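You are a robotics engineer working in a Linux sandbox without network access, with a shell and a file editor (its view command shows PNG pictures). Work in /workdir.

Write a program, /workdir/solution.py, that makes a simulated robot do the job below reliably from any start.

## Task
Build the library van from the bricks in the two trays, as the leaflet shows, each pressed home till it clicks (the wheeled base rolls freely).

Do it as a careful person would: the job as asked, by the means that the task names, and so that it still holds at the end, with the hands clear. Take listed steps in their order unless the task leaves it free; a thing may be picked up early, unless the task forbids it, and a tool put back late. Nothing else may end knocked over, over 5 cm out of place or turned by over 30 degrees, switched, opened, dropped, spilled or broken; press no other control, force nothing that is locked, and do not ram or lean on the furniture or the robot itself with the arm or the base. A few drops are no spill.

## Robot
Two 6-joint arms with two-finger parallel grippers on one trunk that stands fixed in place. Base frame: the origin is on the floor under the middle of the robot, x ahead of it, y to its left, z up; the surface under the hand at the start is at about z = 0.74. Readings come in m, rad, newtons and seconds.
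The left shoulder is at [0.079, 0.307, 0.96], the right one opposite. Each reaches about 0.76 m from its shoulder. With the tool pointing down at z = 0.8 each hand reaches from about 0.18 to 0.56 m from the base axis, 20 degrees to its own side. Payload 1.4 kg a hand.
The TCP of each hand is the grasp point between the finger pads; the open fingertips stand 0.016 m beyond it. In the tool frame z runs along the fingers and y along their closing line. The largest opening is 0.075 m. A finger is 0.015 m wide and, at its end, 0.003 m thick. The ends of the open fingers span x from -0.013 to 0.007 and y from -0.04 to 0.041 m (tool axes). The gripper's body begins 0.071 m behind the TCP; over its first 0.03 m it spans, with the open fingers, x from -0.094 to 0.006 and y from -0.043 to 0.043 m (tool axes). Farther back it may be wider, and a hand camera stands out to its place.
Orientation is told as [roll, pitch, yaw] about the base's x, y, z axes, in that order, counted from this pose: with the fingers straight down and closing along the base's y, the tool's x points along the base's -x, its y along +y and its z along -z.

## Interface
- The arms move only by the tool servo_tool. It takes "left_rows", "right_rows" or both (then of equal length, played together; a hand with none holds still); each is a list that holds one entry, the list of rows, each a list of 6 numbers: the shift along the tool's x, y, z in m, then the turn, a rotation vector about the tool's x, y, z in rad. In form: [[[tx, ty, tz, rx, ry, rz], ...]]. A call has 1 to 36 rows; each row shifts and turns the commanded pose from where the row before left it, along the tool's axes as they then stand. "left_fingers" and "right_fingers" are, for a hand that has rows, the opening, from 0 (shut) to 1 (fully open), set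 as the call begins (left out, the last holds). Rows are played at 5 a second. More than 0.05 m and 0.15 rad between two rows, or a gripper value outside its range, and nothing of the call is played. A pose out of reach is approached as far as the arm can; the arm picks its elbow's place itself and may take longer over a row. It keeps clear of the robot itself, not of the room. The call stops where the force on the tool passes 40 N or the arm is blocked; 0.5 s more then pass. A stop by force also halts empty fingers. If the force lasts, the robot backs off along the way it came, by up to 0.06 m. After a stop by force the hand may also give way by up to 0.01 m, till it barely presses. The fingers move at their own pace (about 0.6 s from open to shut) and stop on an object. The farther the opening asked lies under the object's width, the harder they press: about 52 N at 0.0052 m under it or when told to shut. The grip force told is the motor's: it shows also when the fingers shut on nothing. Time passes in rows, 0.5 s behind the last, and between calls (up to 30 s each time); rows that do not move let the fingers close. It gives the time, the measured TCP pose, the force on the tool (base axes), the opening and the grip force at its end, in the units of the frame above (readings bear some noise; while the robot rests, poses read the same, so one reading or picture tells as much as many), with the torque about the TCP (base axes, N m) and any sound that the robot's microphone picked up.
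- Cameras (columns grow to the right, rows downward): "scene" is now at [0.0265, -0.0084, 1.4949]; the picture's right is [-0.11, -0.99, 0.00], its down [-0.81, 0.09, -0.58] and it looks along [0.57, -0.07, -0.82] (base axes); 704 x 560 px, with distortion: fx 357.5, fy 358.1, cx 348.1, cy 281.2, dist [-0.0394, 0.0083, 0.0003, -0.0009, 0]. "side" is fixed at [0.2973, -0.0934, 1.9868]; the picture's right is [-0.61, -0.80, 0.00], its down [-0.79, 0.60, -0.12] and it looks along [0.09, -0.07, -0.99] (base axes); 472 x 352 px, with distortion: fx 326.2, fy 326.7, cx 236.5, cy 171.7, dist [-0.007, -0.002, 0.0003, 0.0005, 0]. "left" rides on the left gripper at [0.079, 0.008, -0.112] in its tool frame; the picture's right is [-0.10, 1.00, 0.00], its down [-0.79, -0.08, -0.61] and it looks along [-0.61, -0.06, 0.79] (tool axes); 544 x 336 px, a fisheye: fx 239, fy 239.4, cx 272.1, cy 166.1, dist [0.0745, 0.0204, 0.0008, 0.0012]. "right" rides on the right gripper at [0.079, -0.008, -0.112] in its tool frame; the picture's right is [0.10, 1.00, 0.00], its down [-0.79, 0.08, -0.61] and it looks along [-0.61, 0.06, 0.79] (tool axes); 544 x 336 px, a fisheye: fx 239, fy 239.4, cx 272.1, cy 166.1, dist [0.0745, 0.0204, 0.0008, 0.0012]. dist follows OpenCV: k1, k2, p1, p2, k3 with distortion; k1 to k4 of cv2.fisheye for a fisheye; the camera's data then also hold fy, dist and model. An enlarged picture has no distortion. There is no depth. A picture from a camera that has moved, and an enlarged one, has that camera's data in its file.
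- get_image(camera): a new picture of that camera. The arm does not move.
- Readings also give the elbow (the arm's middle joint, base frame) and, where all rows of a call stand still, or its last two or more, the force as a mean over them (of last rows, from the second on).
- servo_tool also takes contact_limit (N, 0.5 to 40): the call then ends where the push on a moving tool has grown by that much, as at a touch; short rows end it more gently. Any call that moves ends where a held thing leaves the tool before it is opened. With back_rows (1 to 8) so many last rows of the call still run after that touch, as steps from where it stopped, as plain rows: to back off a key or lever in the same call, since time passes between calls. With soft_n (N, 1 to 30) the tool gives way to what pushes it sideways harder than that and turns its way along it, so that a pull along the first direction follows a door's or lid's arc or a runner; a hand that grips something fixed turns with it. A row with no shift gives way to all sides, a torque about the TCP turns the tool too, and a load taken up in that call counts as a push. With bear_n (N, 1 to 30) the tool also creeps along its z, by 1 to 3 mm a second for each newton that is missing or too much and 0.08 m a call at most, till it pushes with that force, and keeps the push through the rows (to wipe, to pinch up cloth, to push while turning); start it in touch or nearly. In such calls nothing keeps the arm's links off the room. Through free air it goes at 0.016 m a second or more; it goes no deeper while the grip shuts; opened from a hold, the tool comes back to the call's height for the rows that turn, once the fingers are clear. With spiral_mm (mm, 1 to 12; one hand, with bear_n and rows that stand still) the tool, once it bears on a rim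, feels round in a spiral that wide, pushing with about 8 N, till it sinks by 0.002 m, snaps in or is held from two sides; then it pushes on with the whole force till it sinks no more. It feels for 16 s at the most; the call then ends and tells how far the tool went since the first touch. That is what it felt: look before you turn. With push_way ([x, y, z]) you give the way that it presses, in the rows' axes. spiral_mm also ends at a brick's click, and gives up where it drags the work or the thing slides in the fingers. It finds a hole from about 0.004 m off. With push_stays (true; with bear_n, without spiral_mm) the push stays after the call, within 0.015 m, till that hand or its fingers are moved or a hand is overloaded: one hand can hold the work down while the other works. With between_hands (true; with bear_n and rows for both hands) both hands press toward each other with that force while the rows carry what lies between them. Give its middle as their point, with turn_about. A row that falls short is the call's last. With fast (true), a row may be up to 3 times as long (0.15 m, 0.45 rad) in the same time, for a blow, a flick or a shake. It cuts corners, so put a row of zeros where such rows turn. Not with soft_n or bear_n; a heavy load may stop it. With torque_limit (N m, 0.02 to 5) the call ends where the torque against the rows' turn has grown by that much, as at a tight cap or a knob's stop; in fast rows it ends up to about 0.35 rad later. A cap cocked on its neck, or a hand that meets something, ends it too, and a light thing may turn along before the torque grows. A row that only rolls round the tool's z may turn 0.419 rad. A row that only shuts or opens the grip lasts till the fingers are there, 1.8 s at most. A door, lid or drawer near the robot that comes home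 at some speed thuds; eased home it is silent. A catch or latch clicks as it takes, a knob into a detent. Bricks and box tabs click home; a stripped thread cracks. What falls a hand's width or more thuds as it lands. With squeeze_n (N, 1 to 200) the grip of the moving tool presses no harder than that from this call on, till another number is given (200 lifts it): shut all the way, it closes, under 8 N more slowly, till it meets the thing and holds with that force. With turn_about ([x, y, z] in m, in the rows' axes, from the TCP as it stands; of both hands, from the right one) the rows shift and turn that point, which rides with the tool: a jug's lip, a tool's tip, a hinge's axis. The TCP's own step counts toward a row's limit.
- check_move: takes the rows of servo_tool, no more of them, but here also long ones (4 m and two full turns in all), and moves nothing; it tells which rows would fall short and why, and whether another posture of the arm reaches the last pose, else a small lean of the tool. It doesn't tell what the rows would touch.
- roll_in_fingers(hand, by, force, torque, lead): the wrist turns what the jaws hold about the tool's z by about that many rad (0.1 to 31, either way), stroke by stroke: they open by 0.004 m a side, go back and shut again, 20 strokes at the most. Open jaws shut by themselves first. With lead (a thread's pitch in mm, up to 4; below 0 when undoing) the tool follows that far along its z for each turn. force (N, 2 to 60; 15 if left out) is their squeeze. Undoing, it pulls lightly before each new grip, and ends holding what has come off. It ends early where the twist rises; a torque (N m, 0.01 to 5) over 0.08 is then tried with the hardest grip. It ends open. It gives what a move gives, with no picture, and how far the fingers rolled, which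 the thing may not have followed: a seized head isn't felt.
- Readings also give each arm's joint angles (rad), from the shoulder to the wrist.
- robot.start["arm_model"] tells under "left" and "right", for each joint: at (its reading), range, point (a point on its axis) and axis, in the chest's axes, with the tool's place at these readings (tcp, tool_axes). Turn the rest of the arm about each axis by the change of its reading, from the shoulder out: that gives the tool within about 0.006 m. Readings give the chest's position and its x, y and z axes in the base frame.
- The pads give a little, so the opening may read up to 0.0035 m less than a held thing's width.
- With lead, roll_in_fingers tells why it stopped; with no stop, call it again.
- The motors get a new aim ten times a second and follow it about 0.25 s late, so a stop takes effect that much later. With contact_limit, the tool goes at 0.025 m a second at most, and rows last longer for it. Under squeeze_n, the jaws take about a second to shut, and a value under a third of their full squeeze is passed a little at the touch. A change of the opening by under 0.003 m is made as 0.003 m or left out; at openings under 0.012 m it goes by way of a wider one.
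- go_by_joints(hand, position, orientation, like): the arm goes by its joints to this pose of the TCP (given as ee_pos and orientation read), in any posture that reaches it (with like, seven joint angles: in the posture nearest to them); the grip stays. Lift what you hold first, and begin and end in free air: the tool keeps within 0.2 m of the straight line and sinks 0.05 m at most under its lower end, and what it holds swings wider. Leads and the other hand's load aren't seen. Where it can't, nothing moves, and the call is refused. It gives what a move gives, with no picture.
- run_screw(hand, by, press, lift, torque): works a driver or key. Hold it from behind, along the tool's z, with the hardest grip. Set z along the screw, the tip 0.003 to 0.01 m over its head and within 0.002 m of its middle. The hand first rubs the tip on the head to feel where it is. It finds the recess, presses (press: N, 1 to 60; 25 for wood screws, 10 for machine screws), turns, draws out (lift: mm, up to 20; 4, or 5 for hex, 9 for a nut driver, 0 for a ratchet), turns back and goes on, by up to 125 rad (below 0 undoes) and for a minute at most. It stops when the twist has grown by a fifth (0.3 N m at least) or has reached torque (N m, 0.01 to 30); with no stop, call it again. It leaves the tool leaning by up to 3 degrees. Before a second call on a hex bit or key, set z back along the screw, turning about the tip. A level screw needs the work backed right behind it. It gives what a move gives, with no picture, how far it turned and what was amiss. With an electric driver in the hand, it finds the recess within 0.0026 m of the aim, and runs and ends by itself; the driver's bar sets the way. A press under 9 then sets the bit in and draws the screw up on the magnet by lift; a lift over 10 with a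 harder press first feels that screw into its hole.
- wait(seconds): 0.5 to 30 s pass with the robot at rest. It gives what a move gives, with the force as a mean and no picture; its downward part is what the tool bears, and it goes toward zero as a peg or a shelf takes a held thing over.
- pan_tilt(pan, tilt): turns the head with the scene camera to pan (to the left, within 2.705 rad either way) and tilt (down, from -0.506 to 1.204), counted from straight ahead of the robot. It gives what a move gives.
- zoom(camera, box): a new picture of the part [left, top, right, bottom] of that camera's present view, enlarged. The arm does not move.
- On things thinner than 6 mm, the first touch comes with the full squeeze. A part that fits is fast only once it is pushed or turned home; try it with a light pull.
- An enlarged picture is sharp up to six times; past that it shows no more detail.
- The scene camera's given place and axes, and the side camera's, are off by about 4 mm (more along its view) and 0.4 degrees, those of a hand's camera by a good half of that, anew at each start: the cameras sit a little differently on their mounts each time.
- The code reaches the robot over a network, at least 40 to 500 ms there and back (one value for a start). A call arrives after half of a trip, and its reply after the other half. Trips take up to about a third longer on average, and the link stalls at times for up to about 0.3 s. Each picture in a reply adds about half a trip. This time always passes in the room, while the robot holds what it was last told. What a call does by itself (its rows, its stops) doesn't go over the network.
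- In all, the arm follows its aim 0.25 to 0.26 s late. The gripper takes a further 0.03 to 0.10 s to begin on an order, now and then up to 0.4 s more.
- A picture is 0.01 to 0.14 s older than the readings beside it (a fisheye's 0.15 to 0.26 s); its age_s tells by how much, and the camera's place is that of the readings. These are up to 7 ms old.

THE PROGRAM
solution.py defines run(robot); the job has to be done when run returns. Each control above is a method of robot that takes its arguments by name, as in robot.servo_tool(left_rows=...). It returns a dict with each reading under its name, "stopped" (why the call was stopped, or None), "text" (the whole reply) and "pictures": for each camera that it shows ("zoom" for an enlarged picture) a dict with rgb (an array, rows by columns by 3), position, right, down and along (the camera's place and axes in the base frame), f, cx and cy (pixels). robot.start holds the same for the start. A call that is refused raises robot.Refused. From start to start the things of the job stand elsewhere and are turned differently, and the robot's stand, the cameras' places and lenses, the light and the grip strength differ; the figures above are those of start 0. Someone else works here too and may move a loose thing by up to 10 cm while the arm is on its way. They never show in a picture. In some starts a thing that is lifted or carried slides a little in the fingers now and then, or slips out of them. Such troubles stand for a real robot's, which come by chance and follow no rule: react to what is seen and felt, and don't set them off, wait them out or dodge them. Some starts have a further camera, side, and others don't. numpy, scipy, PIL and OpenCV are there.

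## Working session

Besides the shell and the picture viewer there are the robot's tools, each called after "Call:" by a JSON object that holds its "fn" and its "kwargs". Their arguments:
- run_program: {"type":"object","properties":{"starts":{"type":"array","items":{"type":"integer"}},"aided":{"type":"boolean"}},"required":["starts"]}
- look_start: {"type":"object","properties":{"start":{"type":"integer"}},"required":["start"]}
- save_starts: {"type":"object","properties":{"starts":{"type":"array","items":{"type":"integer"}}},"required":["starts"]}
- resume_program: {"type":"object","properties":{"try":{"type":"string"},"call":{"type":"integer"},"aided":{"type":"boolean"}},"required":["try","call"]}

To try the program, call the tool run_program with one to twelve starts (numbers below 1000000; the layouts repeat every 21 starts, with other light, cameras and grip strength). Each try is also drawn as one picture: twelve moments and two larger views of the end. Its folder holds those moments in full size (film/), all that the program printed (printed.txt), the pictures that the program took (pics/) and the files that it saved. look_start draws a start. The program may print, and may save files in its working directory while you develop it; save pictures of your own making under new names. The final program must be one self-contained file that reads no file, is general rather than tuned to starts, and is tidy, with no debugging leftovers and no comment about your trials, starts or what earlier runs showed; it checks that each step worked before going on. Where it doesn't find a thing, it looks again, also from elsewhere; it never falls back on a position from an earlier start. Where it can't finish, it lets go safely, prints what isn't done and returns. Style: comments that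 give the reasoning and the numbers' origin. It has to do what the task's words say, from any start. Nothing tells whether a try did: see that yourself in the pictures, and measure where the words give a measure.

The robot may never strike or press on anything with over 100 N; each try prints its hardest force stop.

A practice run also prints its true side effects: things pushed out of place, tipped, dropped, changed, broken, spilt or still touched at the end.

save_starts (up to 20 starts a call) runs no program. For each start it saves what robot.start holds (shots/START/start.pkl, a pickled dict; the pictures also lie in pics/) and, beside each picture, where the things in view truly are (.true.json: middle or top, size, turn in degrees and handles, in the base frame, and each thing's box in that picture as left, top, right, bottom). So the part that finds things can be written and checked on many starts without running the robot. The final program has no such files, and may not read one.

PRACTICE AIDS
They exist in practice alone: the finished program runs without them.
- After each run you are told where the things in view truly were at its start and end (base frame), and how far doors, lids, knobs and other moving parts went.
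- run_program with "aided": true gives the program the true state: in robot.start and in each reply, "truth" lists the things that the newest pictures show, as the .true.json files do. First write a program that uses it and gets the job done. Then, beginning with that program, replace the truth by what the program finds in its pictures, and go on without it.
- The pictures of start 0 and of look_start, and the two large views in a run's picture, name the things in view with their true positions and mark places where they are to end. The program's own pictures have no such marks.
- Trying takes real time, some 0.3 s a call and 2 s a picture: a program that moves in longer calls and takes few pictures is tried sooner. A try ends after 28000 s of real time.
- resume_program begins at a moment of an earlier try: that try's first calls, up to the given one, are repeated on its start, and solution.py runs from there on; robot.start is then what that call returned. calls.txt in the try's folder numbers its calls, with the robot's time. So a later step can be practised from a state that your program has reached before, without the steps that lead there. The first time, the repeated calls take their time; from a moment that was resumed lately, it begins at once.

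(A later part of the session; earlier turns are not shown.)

```bash
cd /workdir; cat src/35_survey.py
```

```text
# ---------------------------------------------------------------------------
# Finding the things on the table with the scene camera
# ---------------------------------------------------------------------------

TABLE = 0.74                        # height of the table, as the task gives it
TRAY_FLOOR, TRAY_RIM_TOP, TRAY_RIM = 6 * MM, 13 * MM, 6 * MM

# Hue (degrees) of each plastic with the table as grey, and its least saturation.
HUES = {"red": (2, 0.5), "orange": (24, 0.5), "yellow": (41, 0.5), "green": (139, 0.4),
        "teal": (176, 0.35), "blue": (219, 0.45), "purple": (268, 0.35)}
WOOD_SATURATION = 0.7   # the trays' rims have the hue of the warm ones, but stay under this


def lens_pixels(data, local):
    """Where points, in the camera's axes, fall in its plain (distorted) picture."""
    local = np.asarray(local, float)
    off_axis = np.hypot(local[..., 0], local[..., 1]) + 1e-9
    if data["model"] == "fisheye":
        radius, terms = np.arctan2(off_axis, local[..., 2]), data["dist"]
    else:
        radius, terms = off_axis / local[..., 2], data["dist"][:2]
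    radius = radius * (1 + sum(k * radius ** (2 * i + 2) for i, k in enumerate(terms)))
    return local[..., :2] * (radius / off_axis)[..., None] * (data["f"], data["fy"]) + (data["cx"], data["cy"])


def stitch(tiles):
    """Enlarged pictures of one camera at rest as one picture, blended where they overlap."""
    f = float(np.median([tile["f"] for tile in tiles]))
    corners = np.array([(-tile["cx"] / tile["f"], -tile["cy"] / tile["f"]) for tile in tiles]) * f
    extents = np.array([np.array(tile["rgb"].shape[1::-1]) * f / tile["f"] for tile in tiles])
    origin = corners.min(0)
    size = tuple(int(n) for n in (corners + extents).max(0) - origin)
    total, weight = np.zeros(size[::-1] + (3,), np.float32), np.zeros(size[::-1], np.float32)
    for tile, corner in zip(tiles, corners):
        place = np.c_[np.eye(2) * f / tile["f"], corner - origin]
        inward = [np.minimum(np.arange(n), np.arange(n)[::-1]) for n in tile["rgb"].shape[:2]]
        share = cv2.warpAffine(np.minimum.outer(*inward).astype(np.float32), place, size)
        total += share[..., None] * cv2.warpAffine(tile["rgb"].astype(np.float32), place, size,
                                                   flags=cv2.INTER_CUBIC, borderMode=cv2.BORDER_REPLICATE)
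        weight += share
    rgb = (total / (weight[..., None] + 1e-6)).clip(0, 255).astype(np.uint8)
    return dict(tiles[0], rgb=rgb, f=f, cx=-origin[0], cy=-origin[1])


def disc(diameter):
    return cv2.getStructuringElement(cv2.MORPH_ELLIPSE, (int(diameter) | 1,) * 2)


def morph(mask, operation, diameter):
    return cv2.morphologyEx(mask.astype(np.uint8), operation, disc(diameter)) > 0


def table_grey(colours):
    """The table's colour among colours from the table and the trays: their less red half."""
    colours = colours.reshape(-1, 3)
    redness = colours[:, 0] / (colours.sum(1) + 1)
    return np.median(colours[redness <= np.median(redness)], 0)


def hue_saturation_value(image, grey):
    return cv2.split(cv2.cvtColor((image / grey).astype(np.float32), cv2.COLOR_RGB2HSV))


def hue_gap(hue, other):
    return np.abs((hue - other + 180) % 360 - 180)


def colour_masks(image, grey):
    hue, saturation, value = hue_saturation_value(image, grey)
    nearest = np.argmin([hue_gap(hue, h) for h, _ in HUES.values()], 0)
    masks = {name: (nearest == i) & (hue_gap(hue, h) < 25) & (saturation > least) & (value > 0.2)
             for i, (name, (h, least)) in enumerate(HUES.items())}
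    coloured = np.any(list(masks.values()), 0)
    return dict(masks, black=(value < 0.33) & ~coloured, white=(value > 0.6) & (saturation < 0.28))


class Furniture:
    """The table's front edge, the trays and the leaflet, from a plain scene picture."""

    STEP = 2 * MM

    def __init__(self, data):
        xs, ys = np.arange(0.14, 0.92, self.STEP), np.arange(-0.85, 0.85, self.STEP)
        self.origin = np.array([xs[0], ys[0]])
        x, y = np.meshgrid(xs, ys, indexing="ij")

        def from_above(height):
            local = apply(inverse(camera_pose(data)), np.dstack([x, y, np.full_like(x, height)]))
            return cv2.remap(cv2.GaussianBlur(data["rgb"].astype(np.float32), (0, 0), 0.7),
                             lens_pixels(data, local).astype(np.float32), None, cv2.INTER_LINEAR)

        view = from_above(TABLE)
        grey = table_grey(view[(x > 0.32) & (x < 0.66) & (np.abs(y) < 0.45)])
        hue, saturation, value = hue_saturation_value(view, grey)
        # The floor and the table's edge band are wood: walk from the robot until the wood ends.
        wood = (saturation > 0.25) | (value < 0.5)
        self.front = float(xs[np.argmax(wood[:, np.abs(ys) < 0.3].mean(1) < 0.35)])

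        # The table's sides are the two edges, about 1.2 m apart, that run all the way back from there.
        step = np.abs(np.roll(view, 2, 1) - np.roll(view, -2, 1)).max(2)[(xs > self.front + 0.01) & (xs < 0.8)]
        lines = np.sqrt(np.percentile(step, 30, axis=0)) * (np.abs(ys) < 0.83)
        pairs = np.add.outer(lines, lines) * (np.abs(ys - ys[:, None] - 1.2) < 0.03)
        self.sides = ys[list(np.unravel_index(pairs.argmax(), pairs.shape))]

        # The leaflet is the one wide thing behind the parts that is brighter than the table.
        paper = morph((value > 1.08 * np.median(value[(x > 0.6) & (np.abs(y) < 0.4) & (x < 0.7)]))
                      & (x > 0.6) & (np.abs(y) < 0.42) & (saturation < 0.25) & (hue_gap(hue, 350) > 25),
                      cv2.MORPH_CLOSE, 5)
        self.leaflet = self.near_edge(paper, value)

        hue, saturation, value = hue_saturation_value(from_above(TABLE + TRAY_RIM_TOP), grey)
        tray = ((hue_gap(hue, 350) < 25) & (saturation > 0.08) | (hue_gap(hue, 30) < 20) & (saturation > 0.25))
        tray = morph(tray & self.on_table(x, y, 0.01) & (x > self.front + 0.02), cv2.MORPH_CLOSE, 3)
        self.trays = [self.rectangle_in(tray & (side * y > -0.05)) for side in (1, -1)]
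        self.trays = [tray for tray in self.trays if tray is not None]
        self.rims = Solids([hull for tray in self.trays for hull in self.rims_of(*tray)])
        self.solids = self.rims
        if self.leaflet is not None:
            self.solids += Solids([[(x + back, y, TABLE + z) for x, y in self.leaflet
                                    for back, z in ((0, -0.02), (0.05, 0.3), (0.15, 0.3), (0.15, -0.02))]])

    def largest(self, mask, narrowest):
        """Outline points (base frame) of the largest patch, without holes and narrow outgrowths."""
        filled = np.zeros(mask.shape, np.uint8)
        cv2.drawContours(filled, cv2.findContours(mask.astype(np.uint8), cv2.RETR_EXTERNAL,
                                                  cv2.CHAIN_APPROX_NONE)[0], -1, 1, -1)
        outlines = cv2.findContours(morph(filled, cv2.MORPH_OPEN, narrowest / self.STEP).astype(np.uint8),
                                    cv2.RETR_EXTERNAL, cv2.CHAIN_APPROX_NONE)[0]
        if not outlines:
            return None
        return max(outlines, key=cv2.contourArea)[:, 0, ::-1] * self.STEP + self.origin

    def near_edge(self, mask, value):
        """The two ends of the leaflet's foot: a line through the mask's near side, as far as an edge runs there."""
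        outline = self.largest(mask, 0.05)
        if outline is None:
            return None
        ys = np.linspace(outline[:, 1].min() + 0.06, outline[:, 1].max() - 0.06, 15)
        xs = np.array([outline[np.abs(outline[:, 1] - y) < 2 * self.STEP, 0].min() for y in ys])
        slope = np.median((xs[7:] - xs[:-7]) / (ys[7:] - ys[:-7]))
        crossing, middle = np.median(xs - slope * ys), ys.mean()
        ys = middle + np.arange(-0.36, 0.36, self.STEP)
        cells = np.rint((np.c_[crossing + slope * ys, ys] - self.origin) / self.STEP).astype(int)
        across = value[np.clip(cells[:, :1] + np.arange(-5, 6), 0, len(value) - 1), cells[:, 1:]]
        edge = morph(np.ptp(across, axis=1)[None] > 0.06, cv2.MORPH_CLOSE, 7)[0] | (np.abs(ys - middle) < 0.07)
        run = np.cumsum(~edge)
        ends = ys[run == run[len(ys) // 2]][[0, -1]]
        return np.c_[crossing + slope * ends, ends]

    def rectangle_in(self, mask):
        """Pose and half sizes of a tray. Medians of its sides ignore bricks that touch it."""
        outline = self.largest(mask, 0.06)
        if outline is None:
            return None
        middle = (outline.min(0) + outline.max(0)) / 2

        def sides(yaw):
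            local = (outline - middle) @ turn((0, 0, yaw))[:2, :2]
            axis = np.abs(local / np.abs(local).max(0)).argmax(1)
            groups = [local[(axis == a) & (sign * local[:, a] > 0), a] for a in (0, 1) for sign in (-1, 1)]
            places = np.array([np.median(group) for group in groups])
            return sum(np.minimum(np.abs(g - p), 4 * MM).sum() for g, p in zip(groups, places)), places

        yaw = min(np.arange(-45, 45, 0.5) * DEG, key=lambda yaw: sides(yaw)[0])
        places = sides(yaw)[1].reshape(2, 2)
        return flat(*middle, TABLE, yaw) @ shift(*places.mean(1)), np.ptp(places, axis=1) / 2 + self.STEP / 2

    @staticmethod
    def rims_of(frame, half):
        x, y = half
        rims = (((-x, -y), (TRAY_RIM - x, y)), ((x - TRAY_RIM, -y), (x, y)),
                ((-x, -y), (x, TRAY_RIM - y)), ((-x, y - TRAY_RIM), (x, y)))
        return [apply(frame, box_corners((*low, -0.02), (*high, TRAY_RIM_TOP))) for low, high in rims]

    def level(self, point):
        """Height of what lies under this point: the table or a tray's floor."""
        inside = any((np.abs(apply(inverse(frame), np.r_[point[:2], TABLE])[:2]) < half).all()
                     for frame, half in self.trays)
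        return TABLE + inside * TRAY_FLOOR

    def on_table(self, x, y, margin):
        return (x > self.front + margin) & (x < 0.8) & (y > self.sides[0] + margin) & (y < self.sides[1] - margin)

    def on_leaflet(self, x, y):
        """Mask of the points of the table that lie behind the leaflet's foot."""
        if self.leaflet is None:
            return np.zeros(np.shape(x), bool)
        (x0, y0), (x1, y1) = self.leaflet
        return (x > np.interp(y, (y0, y1), (x0, x1)) - 6 * MM) & (y > y0 - 0.01) & (y < y1 + 0.01)

    def settled(self, shape, frame):
        return shape.settled(self.level(apply(frame, shape.middle)), frame)


def silhouette(picture, solids, grow=0):
    """Mask of the picture that these bodies cover."""
    mask = np.zeros(picture.rgb.shape[:2], np.uint8)
    for hull in solids.hulls:
        outline = cv2.convexHull(np.rint(picture.project(hull)[0].clip(-2e4, 2e4)).astype(np.int32))
        cv2.fillConvexPoly(mask, outline, 1)
        if grow:
            cv2.polylines(mask, [outline], True, 1, 2 * grow)
    return mask > 0


class Part:
    """A loose thing as last seen."""

    def __init__(self, colour, kind, frame=np.eye(4), shape=None):
        self.colour, self.kind, self.frame, self.shape = colour, kind, frame, shape or SHAPES[kind]
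        self.evidence = 0.0     # how clearly the picture in which it was found showed it
        self.seen_as = None     # what ties a hand's sightings of it together

    def __str__(self):
        return f"{self.colour} {self.kind}"

    @property
    def middle(self):
        return apply(self.frame, self.shape.middle)

    @property
    def solids(self):
        return self.shape.solids.moved(self.frame)

    @property
    def rest(self):
        return self.shape.rest_at(self.frame)

    @property
    def bottom(self):
        return apply(self.frame, self.shape.corners)[:, 2].min()

    @property
    def perched(self):
        """Whether it lies on the van."""
        return self.bottom > TABLE + DECK_BOTTOM

    def overlaps(self, other):
        inner = box_points(self.shape.middle + (self.shape.box.hulls[0] - self.shape.middle) * 0.75, 5 * MM)
        return other.shape.bodies.distance(apply(inverse(other.frame) @ self.frame, inner)).min() < -MM

    def on_each_side(self):
        return [Part(self.colour, self.kind, rest, self.shape) for rest in self.shape.rests]


def distinct_yaws(model):
    """The yaws that differ to the eye, as closely as the part's size needs."""
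    span = 360 // len(symmetries(model.kind)) if model.shape is SHAPES[model.kind] else 360
    if abs(model.frame[2, 2]) < 0.9:    # half a turn gives what lying on the opposite side would
        span = max(span, 180)
    size = max(model.shape.high - model.shape.low)
    return np.arange(0, span, 15 if size < 0.025 else 9 if size < 0.05 else 6 if size < 0.1 else 4) * DEG


def evidence_of(fit, filled=1.0):
    """Edges found count for a model and edges missed against it, so a small
    part does not win by fitting a piece of a large one."""
    return fit.count * (fit.score * min(1.0, filled / 0.8) - 0.2)


def matches_near(picture, mask, models, pixel, reach, level, screens=None):
    """Parts like these models (which give a kind and how it lies) around a pixel of their colour's mask.

    level gives the height of what lies under a point.
    """
    near = picture.on_level(pixel, TABLE + 0.015)
    hidden = False if screens is None else silhouette(picture, screens)
    for model in models:
        shape = model.shape
        lying = shape.set_on(level(near), model.frame)
        middle = apply(lying, shape.middle)
        spot = picture.on_level(pixel, middle[2])
        guesses = [flat(*spot, yaw) @ shift(*-middle) @ lying for yaw in distinct_yaws(model)]
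        for _, guess in search(picture, shape, guesses, reach, cell=1.3 * MM)[:3]:
            guess = shape.set_on(level(apply(guess, shape.middle)), guess)
            fit = refine(picture, shape, guess, lying_spread(0.01, *picture.level_spread, 0.2), 2.5 * MM, screens)
            part = Part(model.colour, model.kind, fit.frame, shape)
            inside = silhouette(picture, part.solids)
            if fit.count and inside.any():
                part.evidence = evidence_of(fit, (mask | hidden)[inside].mean())
                part.score = fit.score
                yield part


def best_set(candidates, wanted):
    """Of these candidates, those with most evidence that neither overlap nor are more than is wanted."""
    distinct = []
    for part in sorted(candidates, key=lambda part: -part.evidence):
        if not any(other.kind == part.kind and np.linalg.norm(other.middle - part.middle) < 5 * MM
                   for other in distinct):
            distinct.append(part)

    def best(rest, wanted):
        rest = [part for part in rest if part.kind in wanted]
        if not rest:
            return []
        first, still_wanted = rest[0], list(wanted)
        still_wanted.remove(first.kind)
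        apart = [part for part in rest[1:] if not clashes[id(first), id(part)]]
        return max([first] + best(apart, still_wanted), best(rest[1:], wanted),
                   key=lambda parts: sum(part.evidence for part in parts))

    distinct = distinct[:18]
    clashes = {(id(a), id(b)): a.overlaps(b) or b.overlaps(a) for a, b in itertools.combinations(distinct, 2)}
    return best(distinct, wanted)


class Overview:
    """A view of the table with about 1.5 pixels to the millimetre, sorted by colours."""

    def __init__(self, picture, furniture, known=()):
        self.picture, self.furniture, self.known = picture, furniture, list(known)
        pixels = np.dstack(np.meshgrid(*(np.arange(n, dtype=np.float32) for n in picture.size)))
        x, y, _ = cv2.split(picture.on_level(pixels, TABLE))
        self.open = furniture.on_table(x, y, -0.004) & ~furniture.on_leaflet(x, y)
        grey = table_grey(picture.smooth[self.open & (x > 0.32) & (x < 0.66) & (np.abs(y) < 0.45)][::50])
        for part in known:
            self.open &= ~silhouette(picture, part.solids, grow=6)
        self.colours = colour_masks(picture.smooth, grey)
        saturation = hue_saturation_value(picture.smooth, grey)[1]
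        wood = silhouette(picture, furniture.rims, grow=6) | (x < furniture.front + 6 * MM)
        self.seeds = {colour: mask & ~(wood & (saturation < WOOD_SATURATION) & (HUES[colour][0] < 60))
                      for colour, mask in self.colours.items() if colour in HUES}
        # White parts hardly differ from the table in colour, but they are full of edges.
        coloured = self.colours["black"] | (saturation > 0.28)
        steep = np.sqrt((picture.slopes[0] ** 2 + picture.slopes[1] ** 2).mean(2)) > 1.3 * picture.faint
        edgy = morph(steep & self.open & ~morph(coloured, cv2.MORPH_DILATE, 9), cv2.MORPH_CLOSE, 19)
        self.seeds.update(white=morph(edgy, cv2.MORPH_OPEN, 9),
                          black=morph(morph(self.colours["black"], cv2.MORPH_CLOSE, 9), cv2.MORPH_OPEN, 11))
        self.colours["black"] = coloured | edgy     # the base gets built on

    def candidates(self, models):
        """All that looks like one of these models, which are of one colour."""
        picture, colour, found = self.picture, models[0].colour, []
        rest = morph(self.seeds[colour] & self.open, cv2.MORPH_OPEN, 3)
        for _ in range(30):
            # The thickest patch that is left comes first.
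            density = cv2.blur(rest.astype(np.float32), (41, 41))
            pixel = np.array(cv2.minMaxLoc(cv2.blur(density, (21, 21)))[3])
            scale = picture.scale_at(picture.on_level(pixel, TABLE))
            if density.max() * 41 ** 2 < 110 * (MM * scale) ** 2:
                break
            reach = 0.07 if colour == "black" else 0.03
            half = int((reach + max(max(model.shape.high - model.shape.low) for model in models) * 0.7) * scale)
            corner = np.maximum(pixel - half, 0)
            cut = np.s_[corner[1]:pixel[1] + half, corner[0]:pixel[0] + half]
            detail = picture.cut_out(cut)
            parts = [part for part in matches_near(detail, self.colours[colour][cut], models,
                                                   pixel - corner, reach, self.furniture.level)
                     if part.evidence > 5 and self.furniture.on_table(*part.middle[:2], 0)
                     and not self.furniture.on_leaflet(*part.middle[:2]) and not any(map(part.overlaps, self.known))]
            found += parts
            before = rest[cut].sum()
            for part in sorted(parts, key=lambda part: -part.evidence)[:1]:
                rest[cut] &= ~silhouette(detail, part.solids, grow=5)
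            if before - rest[cut].sum() < 100:
                rest = cv2.circle(rest.astype(np.uint8), tuple(map(int, pixel)), 32, 0, -1) > 0
        return found

    def find(self, wanted):
        """The wanted parts (models, one for each), as far as they are found. They get masked out."""
        parts = []
        for colour in sorted({model.colour for model in wanted}, key=lambda colour: colour == "white"):
            kinds = [model.kind for model in wanted if model.colour == colour]
            for sides in (np.s_[:1], np.s_[1:]):    # what does not stand upright may have fallen over
                models = {model.kind: model for model in wanted if model.colour == colour and model.kind in kinds}
                models = [lying for model in models.values() for lying in model.on_each_side()[sides]]
                for part in best_set(self.candidates(models), kinds) if models else ():
                    self.open &= ~silhouette(self.picture, part.solids)
                    self.known.append(part)
                    parts.append(part)
                    kinds.remove(part.kind)
        return parts
```

```bash
cd /workdir; cat src/40_arm.py src/45_hand.py
```

```text
# ---------------------------------------------------------------------------
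# Arms
# ---------------------------------------------------------------------------

FINGERS_DOWN = np.diag([-1.0, 1.0, -1.0])
JOINTS = [0, 1, 3, 4, 5, 6]         # the third of the seven readings is no joint
SHOULDER, WRIST = 1, [3, 4, 5]      # among those six

# The joints' figures (rad) come from moving each one slowly to and fro.
PRE_SLIDING = 2.5e-3    # travel over which a joint's friction builds up
RUN_UP = 0.018          # travel after which it slides steadily, and so stops where it is meant to
BACKLASH = np.array([3.7, 1.5, 0.3, 0.8, 2.0, 1.5]) * 1e-3      # half the play of each gear
# N m per rad, from how far the command has to lead for a given force.
STIFFNESS = np.array([80.0, 80.0, 80.0, 10.0, 10.0, 10.0])

# check_move shows where the arm would meet the robot itself: when it swings inward
# or folds its elbow past these angles, and when the camera, the back of the
# gripper or the fingertips (tool's axes) come too near the trunk's upper corner.
INMOST_SWING, TIGHTEST_ELBOW = 1.26, 2.61
OUTERMOST = np.array([(0.1, 0, -0.11, 1), (-0.09, 0, -0.07, 1), (0, 0, FINGERTIP, 1)]).T
TRUNK, TRUNK_MARGIN = np.array([[0.16], [0.4], [0.76]]), 0.067


class Trouble(Exception):
    """A step did not work out."""


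class Rethink(Trouble):
    """A closer look has shown that a plan won't do; all is still where it is thought to be."""


class Linkage:
    """Forward and inverse kinematics from the robot's arm model."""

    def __init__(self, start, hand):
        model = start["arm_model"][hand]
        chest = np.array(start["chest position"]).round(2)
        self.at = np.array(model["at"])[JOINTS]
        self.limits = np.array(model["range"])[JOINTS]
        self.points = np.array(model["point"])[JOINTS] + chest
        self.axes = np.array([unit(model["axis"][joint]) for joint in JOINTS])
        self.tool = axes_pose(model["tool_axes"], np.array(model["tcp"]) + chest)
        # The last two axes cross in the wrist point, which lies in the plane of
        # the three parallel joints.
        self.wrist = self.points[4] + self.axes[4] * (self.axes[4] @ (self.points[5] - self.points[4]))
        self.wrist_in_tool = apply(inverse(self.tool), self.wrist)
        self.outward = np.cross(self.axes[1], (0, 0, 1))
        self.upper = self.in_plane(self.points[2] - self.points[1])
        self.fore = self.in_plane(self.points[3] - self.points[2])
        self.straight = self.at[2] - np.angle(self.fore / self.upper)
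        self.limits[0, 1], self.limits[2] = INMOST_SWING, (self.straight + 0.05, TIGHTEST_ELBOW)

    def in_plane(self, vector):
        """A vector of the arm's plane as a complex number whose angle grows with the joints'."""
        return vector[..., 2] + 1j * (vector @ self.outward)

    def stages(self, joints):
        """How these joint angles (one set or many) move each link, from the trunk to the tool."""
        frames = [np.eye(4)]
        for axis, point, angle in zip(self.axes, self.points, np.moveaxis(joints - self.at, -1, 0)):
            rotation = turns(axis, angle)
            frames.append(frames[-1] @ pose(rotation, point - rotation @ point))
        return frames

    def forward(self, joints):
        return self.stages(joints)[-1] @ self.tool

    def chain(self, joints):
        """The tool's pose, and each joint's axis and a point on it."""
        *frames, last = self.stages(joints)
        return (last @ self.tool, np.array([frame[:3, :3] @ axis for frame, axis in zip(frames, self.axes)]),
                np.array([apply(frame, point) for frame, point in zip(frames, self.points)]))

    def jacobian(self, joints, in_tool):
        """Speed of a point that rides on the tool (rows 0-2) and its turn (rows 3-5) per joint."""
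        tool, axes, points = self.chain(joints)
        return np.vstack([np.cross(axes, apply(tool, in_tool) - points).T, axes.T])

    def solve(self, tools):
        """Joint angles (elbow up, unlimited) for one pose or many; too far ones get a straight elbow."""
        origin, pitch_axis, rotations = self.points[0], self.axes[1], tools[..., :3, :3]
        wrist = rotations @ self.wrist_in_tool + tools[..., :3, 3] - origin
        swing = wrap(np.arctan2(wrist[..., 1], wrist[..., 0]) - math.atan2(self.outward[1], self.outward[0]))
        back = turns((0, 0, 1), -swing)
        change = back @ rotations @ self.tool[:3, :3].T
        roll_axis = change @ self.axes[5]
        sense = np.sign(np.cross(self.axes[4], self.axes[5]) @ pitch_axis)
        side = sense * (np.arcsin(np.clip(roll_axis @ pitch_axis, -1, 1)) - math.asin(self.axes[5] @ pitch_axis))
        sideways = turns(self.axes[4], side)
        pitch = np.angle(self.in_plane(roll_axis) / self.in_plane(sideways @ self.axes[5]))
        pitched = turns(pitch_axis, pitch)
        rolled = np.swapaxes(pitched @ sideways, -1, -2) @ change @ self.axes[4]
        roll = np.arctan2(rolled @ np.cross(self.axes[5], self.axes[4]), rolled @ self.axes[4])
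        span = self.in_plane((back @ wrist[..., None])[..., 0] + origin - self.points[1]
                             + pitched @ (self.points[3] - self.wrist))
        upper, fore = abs(self.upper), abs(self.fore)
        bend = np.arccos(np.clip((abs(span) ** 2 - upper ** 2 - fore ** 2) / (2 * upper * fore), -1, 1))
        shoulder = np.angle(span / (upper + fore * np.exp(1j * bend)) / self.upper)
        elbow = self.straight + bend - self.at[2]
        joints = self.at + np.stack([swing * self.axes[0][2], shoulder, elbow,
                                     pitch - shoulder - elbow, side, roll], -1)
        joints[..., [3, 5]] = wrap(joints[..., [3, 5]])
        return joints

    def slack(self, joints):
        """About how far (rad) the arm is from the end of a joint's range, from being stretched, or from the trunk."""
        ends = np.minimum(joints - self.limits[:, 0], self.limits[:, 1] - joints).min(-1)
        beyond = np.maximum(np.abs(self.forward(joints)[..., :3, :] @ OUTERMOST) - TRUNK, 0)
        trunk = 4 * (np.linalg.norm(beyond, axis=-2).min(-1) - TRUNK_MARGIN)
        return np.min([ends, (joints[..., 2] - self.straight - 0.1) / 2, trunk], 0)

    def reach(self, point):
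        """Level distance from the shoulder's upright axis."""
        return np.linalg.norm((point - self.points[0])[..., :2], axis=-1)

    def dead_band(self, joints):
        """How far a command leads a sliding joint: its friction, which grows with its load, over its stiffness."""
        tool = self.forward(joints)
        slant = np.linalg.norm(tool[:2, 2])
        return np.array([8.5, 5.5 + 44 * self.reach(tool[:3, 3]), 13.5 + 4 * slant,
                         12.8 + 9 * slant, 13.4, 11.5]) * 1e-3


class Arm:
    """One arm, driven joint by joint with the joints' friction and play allowed for."""

    def __init__(self, robot, hand, sounds):
        self.robot, self.name, self.sounds = robot, hand, sounds
        self.link = Linkage(robot.start, hand)
        self.motors = np.array(robot.start[hand + "_joint angles"])[JOINTS]
        self.play = np.zeros(6)             # motor minus link
        self.aim = self.motors              # the commanded joint angles, as far as they are known
        self.read(robot.start)

    @property
    def joints(self):
        return self.motors - self.play

    def read(self, reply):
        motors = np.array(reply[self.name + "_joint angles"])[JOINTS]
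        self.play = np.clip(self.play + motors - self.motors, -BACKLASH, BACKLASH)
        self.motors, self.stopped = motors, reply.get("stopped")
        self.force = np.array(reply[self.name + "_contact_force"])
        self.opening = reply[self.name + "_grip_width"]
        for sound in ("click", "pop"):
            self.sounds[sound] += str(reply.get("heard")).count(sound)
        if reply.get("heard"): note("HEARD", what=str(reply.get("heard")))

    def rows_to(self, aims):
        """Rows that lead the command through these joint angles."""
        rows, last = [], self.link.forward(self.aim)
        for aim in aims:
            step = twist_of(inverse(last) @ self.link.forward(aim))
            parts = math.ceil(max(np.linalg.norm(step[:3]) / 0.045, np.linalg.norm(step[3:]) / 0.135, 1e-6))
            for part in range(1, parts + 1):
                tool = self.link.forward(self.aim + (aim - self.aim) * part / parts)
                rows.append([float(x) for x in twist_of(inverse(last) @ tool)])
                last = tool
            self.aim = np.array(aim)
        return rows

    def command(self, aims, fingers=None):
        """Play these commands. A stop leaves the command near the arm, and is a Trouble."""
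        rows = self.rows_to(aims)
        options = {} if fingers is None else {self.name + "_fingers": float(np.clip(fingers / FULL_OPENING, 0, 1))}
        for first in range(0, len(rows), 36):
            reply = self.robot.servo_tool(**{self.name + "_rows": [rows[first:first + 36]]}, **options)
            self.read(reply)
            if self.stopped:
                self.aim = self.motors
                note("STOPPED", why=self.stopped, text=reply["text"][:300])
                raise Trouble(f"the {self.name} arm was stopped: {self.stopped}")

    def set_fingers(self, opening):
        self.command([self.aim] * 4, opening)

    def follow(self, path, fingers=None, free=True):
        """Go through these joint angles, each command ahead by the joint's play and dead band.

        At the end the commands fall back into the middle of their bands, where the joints stay put.
        """
        joints, play, lead = self.joints, self.play, self.aim - self.motors
        aims, run = [], np.zeros(6)
        for point in np.clip(path, *self.link.limits.T):
            step, band = point - joints, self.link.dead_band(point)
            lead = np.clip(lead + step / PRE_SLIDING * band, -band, band)
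            play = np.clip(play + step / PRE_SLIDING * 2 * BACKLASH, -BACKLASH, BACKLASH)
            run = np.where(step * run < 0, 0, run) + step
            joints = point
            aims.append(point + play + lead)
        self.command(aims + [aims[-1]] * 2 + [joints + play], fingers)
        # Where a joint slid freely, its rest tells where the command truly was.
        slid = np.abs(run) > 0.7 * RUN_UP
        self.play = np.where(slid, play, self.play)
        miss = self.motors - (joints + play)
        if free:
            self.aim = self.aim + slid * miss * np.clip(np.abs(miss) / 0.016, 0.25, 1)

    def settle(self, goal, ways, fingers=None):
        """Bring joints to the goal with a run-up in the given ways (+1 or -1; 0 stays as it is)."""
        start = self.joints
        goal = np.where(ways == 0, start, goal)
        back = goal - ways * np.maximum(RUN_UP, (goal - start) * ways)
        self.follow(joint_path(start, back) + [back] + list(np.linspace(back, goal, 5)[1:]), fingers)


def eased(count):
    """Shares of a way that starts and ends slowly."""
    return (1 - np.cos(np.linspace(0, math.pi, count + 1)[1:])) / 2


def joint_path(start, *stations):
    path = []
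    for goal in stations:
        path += [start + (goal - start) * t for t in eased(int(np.abs(goal - start).max() / 0.1) + 2)]
        start = goal
    return path


class Hand(Arm):
    """An arm with its camera, which teaches it where it truly is.

    The errors are: offset and gain of each joint's reading, a shift and a turn of
    the whole arm, and a shift and a turn of the tool against the last joint.
    """

    ERROR_SPREAD = np.r_[[0.04] * 6, 0.01, 0.02, 0.02, 0.02, 0.01, 0.005,
                         0.015, 0.008, 0.008, 0.01, 0.02, 0.01, [0.001] * 3, [0.004] * 3]
    USUAL = np.array([0, 0.8, 1.3, 1.0, 1.57, 0])       # where the gains have no effect
    UNEXPLAINED = np.r_[[0.8 * MM] * 3, [0.3 * DEG] * 3]    # what this model leaves over in a look

    def __init__(self, robot, hand, sounds):
        super().__init__(robot, hand, sounds)
        self.lens = robot.start["pictures"][hand]
        self.mount = inverse(self.link.forward(self.joints)) @ camera_pose(self.lens)
        self.sightings = []
        self.set_errors(np.zeros(24))
        self.held = self.hold = None        # the part in the fingers and its pose in the tool's axes
        self.hold_score = 0.0               # how well the last picture agreed with that

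    def set_errors(self, errors):
        self.errors = errors
        self.offsets, self.gains = errors[:6], errors[6:12]
        self.footing = shift(*self.link.points[0]) @ pose_of(errors[12:18]) @ shift(*-self.link.points[0])
        self.flange = pose_of(errors[18:])

    def true_joints(self, joints):
        return joints + self.offsets + self.gains * (joints - self.USUAL)

    def tool_at(self, joints):
        return self.footing @ self.link.forward(self.true_joints(joints)) @ self.flange

    @property
    def tool(self):
        return self.tool_at(self.joints)

    def joints_for(self, tools):
        """Joint readings that put the tool at this pose, or at each of these."""
        true = self.link.solve(inverse(self.footing) @ tools @ inverse(self.flange))
        return (true - self.offsets + self.gains * self.USUAL) / (1 + self.gains)

    def slack(self, tools):
        return self.link.slack(self.joints_for(tools))

    def learn(self, seen, expected, vagueness, key):
        """Take in that a thing lying flat near `expected` was seen at `seen`.

        vagueness: how far its x, y and yaw may be from the expected ones.
        Sightings with the same key are of one thing that has not moved.
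        """
        self.sightings = self.sightings[-39:] + [(self.joints, inverse(self.tool) @ seen, expected, vagueness, key)]
        things = {}
        for *_, vagueness, key in self.sightings:
            things.setdefault(key, (24 + 3 * len(things), vagueness))
        spread = np.concatenate([self.ERROR_SPREAD] + [vagueness for _, vagueness in things.values()])
        values = np.r_[self.errors, np.zeros(3 * len(things))]
        for step in range(3):
            normal, pull = np.diag(spread ** -2.0), -values / spread ** 2
            for joints, in_tool, expected, _, key in self.sightings:
                first = things[key][0]
                tool, axes, points = self.link.chain(self.true_joints(joints))
                tool = self.footing @ tool @ self.flange
                found, (x, y, yaw) = tool @ in_tool, values[first:first + 3]
                truth = shift(x, y) @ turned(expected, yaw)
                miss = np.r_[found[:3, 3] - truth[:3, 3], turn_vector(found[:3, :3] @ truth[:3, :3].T)]
                rates = np.zeros((6, len(values)))
                rates[:, :6] = np.vstack([np.cross(axes, found[:3, 3] - apply(self.footing, points)).T, axes.T])
                rates[:, 6:12] = rates[:, :6] * (joints - self.USUAL)
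                for column, frame in ((12, shift(*self.link.points[0])), (18, tool)):
                    rates[:3, column:column + 3] = rates[3:, column + 3:column + 6] = frame[:3, :3]
                    rates[:3, column + 3:column + 6] = np.cross(frame[:3, :3].T, found[:3, 3] - frame[:3, 3]).T
                rates[[0, 1, 5], [first, first + 1, first + 2]] = -1
                weights = self.UNEXPLAINED ** -2.0
                if step:    # a sighting that fits badly counts for less
                    weights = weights / (1 + (miss ** 2 @ weights) / 25)
                normal += rates.T @ (rates * weights[:, None])
                pull -= rates.T @ (weights * miss)
            values = values + np.linalg.solve(normal, pull)
            self.set_errors(values[:24])
        return self.tool @ self.sightings[-1][1]

    def command(self, aims, fingers=None):
        super().command(aims, fingers)
        if self.held and self.opening < NOTHING_HELD:
            raise Trouble(f"the {self.held} is not in the fingers")

    def look(self, points, margin=0.0):
        """An enlarged picture that shows these points with a margin (m) around them."""
        camera = self.tool @ self.mount
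        local = apply(inverse(camera), points)
        pixels = lens_pixels(self.lens, local)
        size = np.array(self.lens["rgb"].shape[1::-1])
        # 46 pixels make the sixfold enlargement, past which there is no more detail.
        half = np.ptp(pixels, axis=0).max() / 2 + margin * self.lens["f"] / np.linalg.norm(local.mean(0))
        half = np.clip(half, 46, 120)
        middle = np.clip((pixels.min(0) + pixels.max(0)) / 2, half, size - half)
        box = [int(x) for x in np.r_[middle - half, middle + half]]
        return Picture(self.robot.zoom(camera=self.name, box=box)["pictures"]["zoom"], camera)

    def finger_screens(self):
        return make_fingers(self.opening).solids.moved(self.tool)

    def find_own_fingers(self):
        """Correct the camera's place on its mount by where it sees the open fingers."""
        fingers = make_fingers(self.opening)
        picture = self.look(apply(self.tool, fingers.edges[:, :3]), 5 * MM)
        guess = search(picture, fingers, [self.tool], 5 * MM)[0][1]
        fit = refine(picture, fingers, guess, [3 * MM] * 3 + [0.003] * 3, 2 * MM, prior=self.tool)
        if fit.score > 0.2:
            self.mount = inverse(fit.frame) @ picture.camera
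        return fit

    def glide(self, tool, step=0.008, **options):
        """Go there in a straight line, as far as the arm reaches."""
        start = self.tool
        way, rotation = tool[:3, 3] - start[:3, 3], turn_vector(tool[:3, :3] @ start[:3, :3].T)
        count = int(max(np.linalg.norm(way) / step, np.linalg.norm(rotation) / 0.08)) + 2
        path = self.joints_for(np.array([pose(turn(rotation * t) @ start[:3, :3], start[:3, 3] + way * t)
                                         for t in eased(count)]))
        self.follow(path, **options)

    def poise(self, tool, bound_for, fingers=None):
        """Settle at a pose, each joint coming from the side that it will go on from."""
        goal = self.joints_for(tool)
        if self.link.slack(goal) < 0:
            raise Rethink(f"the {self.name} arm does not reach that far")
        ways = np.where(self.joints_for(bound_for) > goal, 1, -1)
        self.settle(goal, ways, fingers)

    def touch(self, point, drop):
        """Lower a point that rides on the tool by the shoulder alone, so that it ends with a light push."""
        aim = self.aim.copy()
        lever = -self.link.jacobian(self.true_joints(self.joints), point)[2, SHOULDER]
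        aim[SHOULDER] = self.motors[SHOULDER] + drop / lever + self.link.dead_band(self.joints)[SHOULDER] + 0.006
        self.command(list(np.linspace(self.aim, aim, 8)[1:]) + [aim])

    def presses(self, point, forces):
        """Push straight down with that point, by each of these forces in turn."""
        touching = self.aim.copy()
        per_newton = -self.link.jacobian(self.true_joints(self.joints), point)[2] / STIFFNESS
        for force in forces:
            pushing = touching + force * per_newton
            self.command(list(np.linspace(self.aim, pushing, 5)[1:]) + [pushing] * 4)
            note("  press", n=force, force=self.force)
            yield force

    def relax(self):
        """Take the push away. The joints spring back as it goes, so this takes two rounds."""
        for share in (0.8, 1):
            self.command(list(np.linspace(self.aim, self.aim + share * (self.motors - self.aim), 5)[1:]))
```

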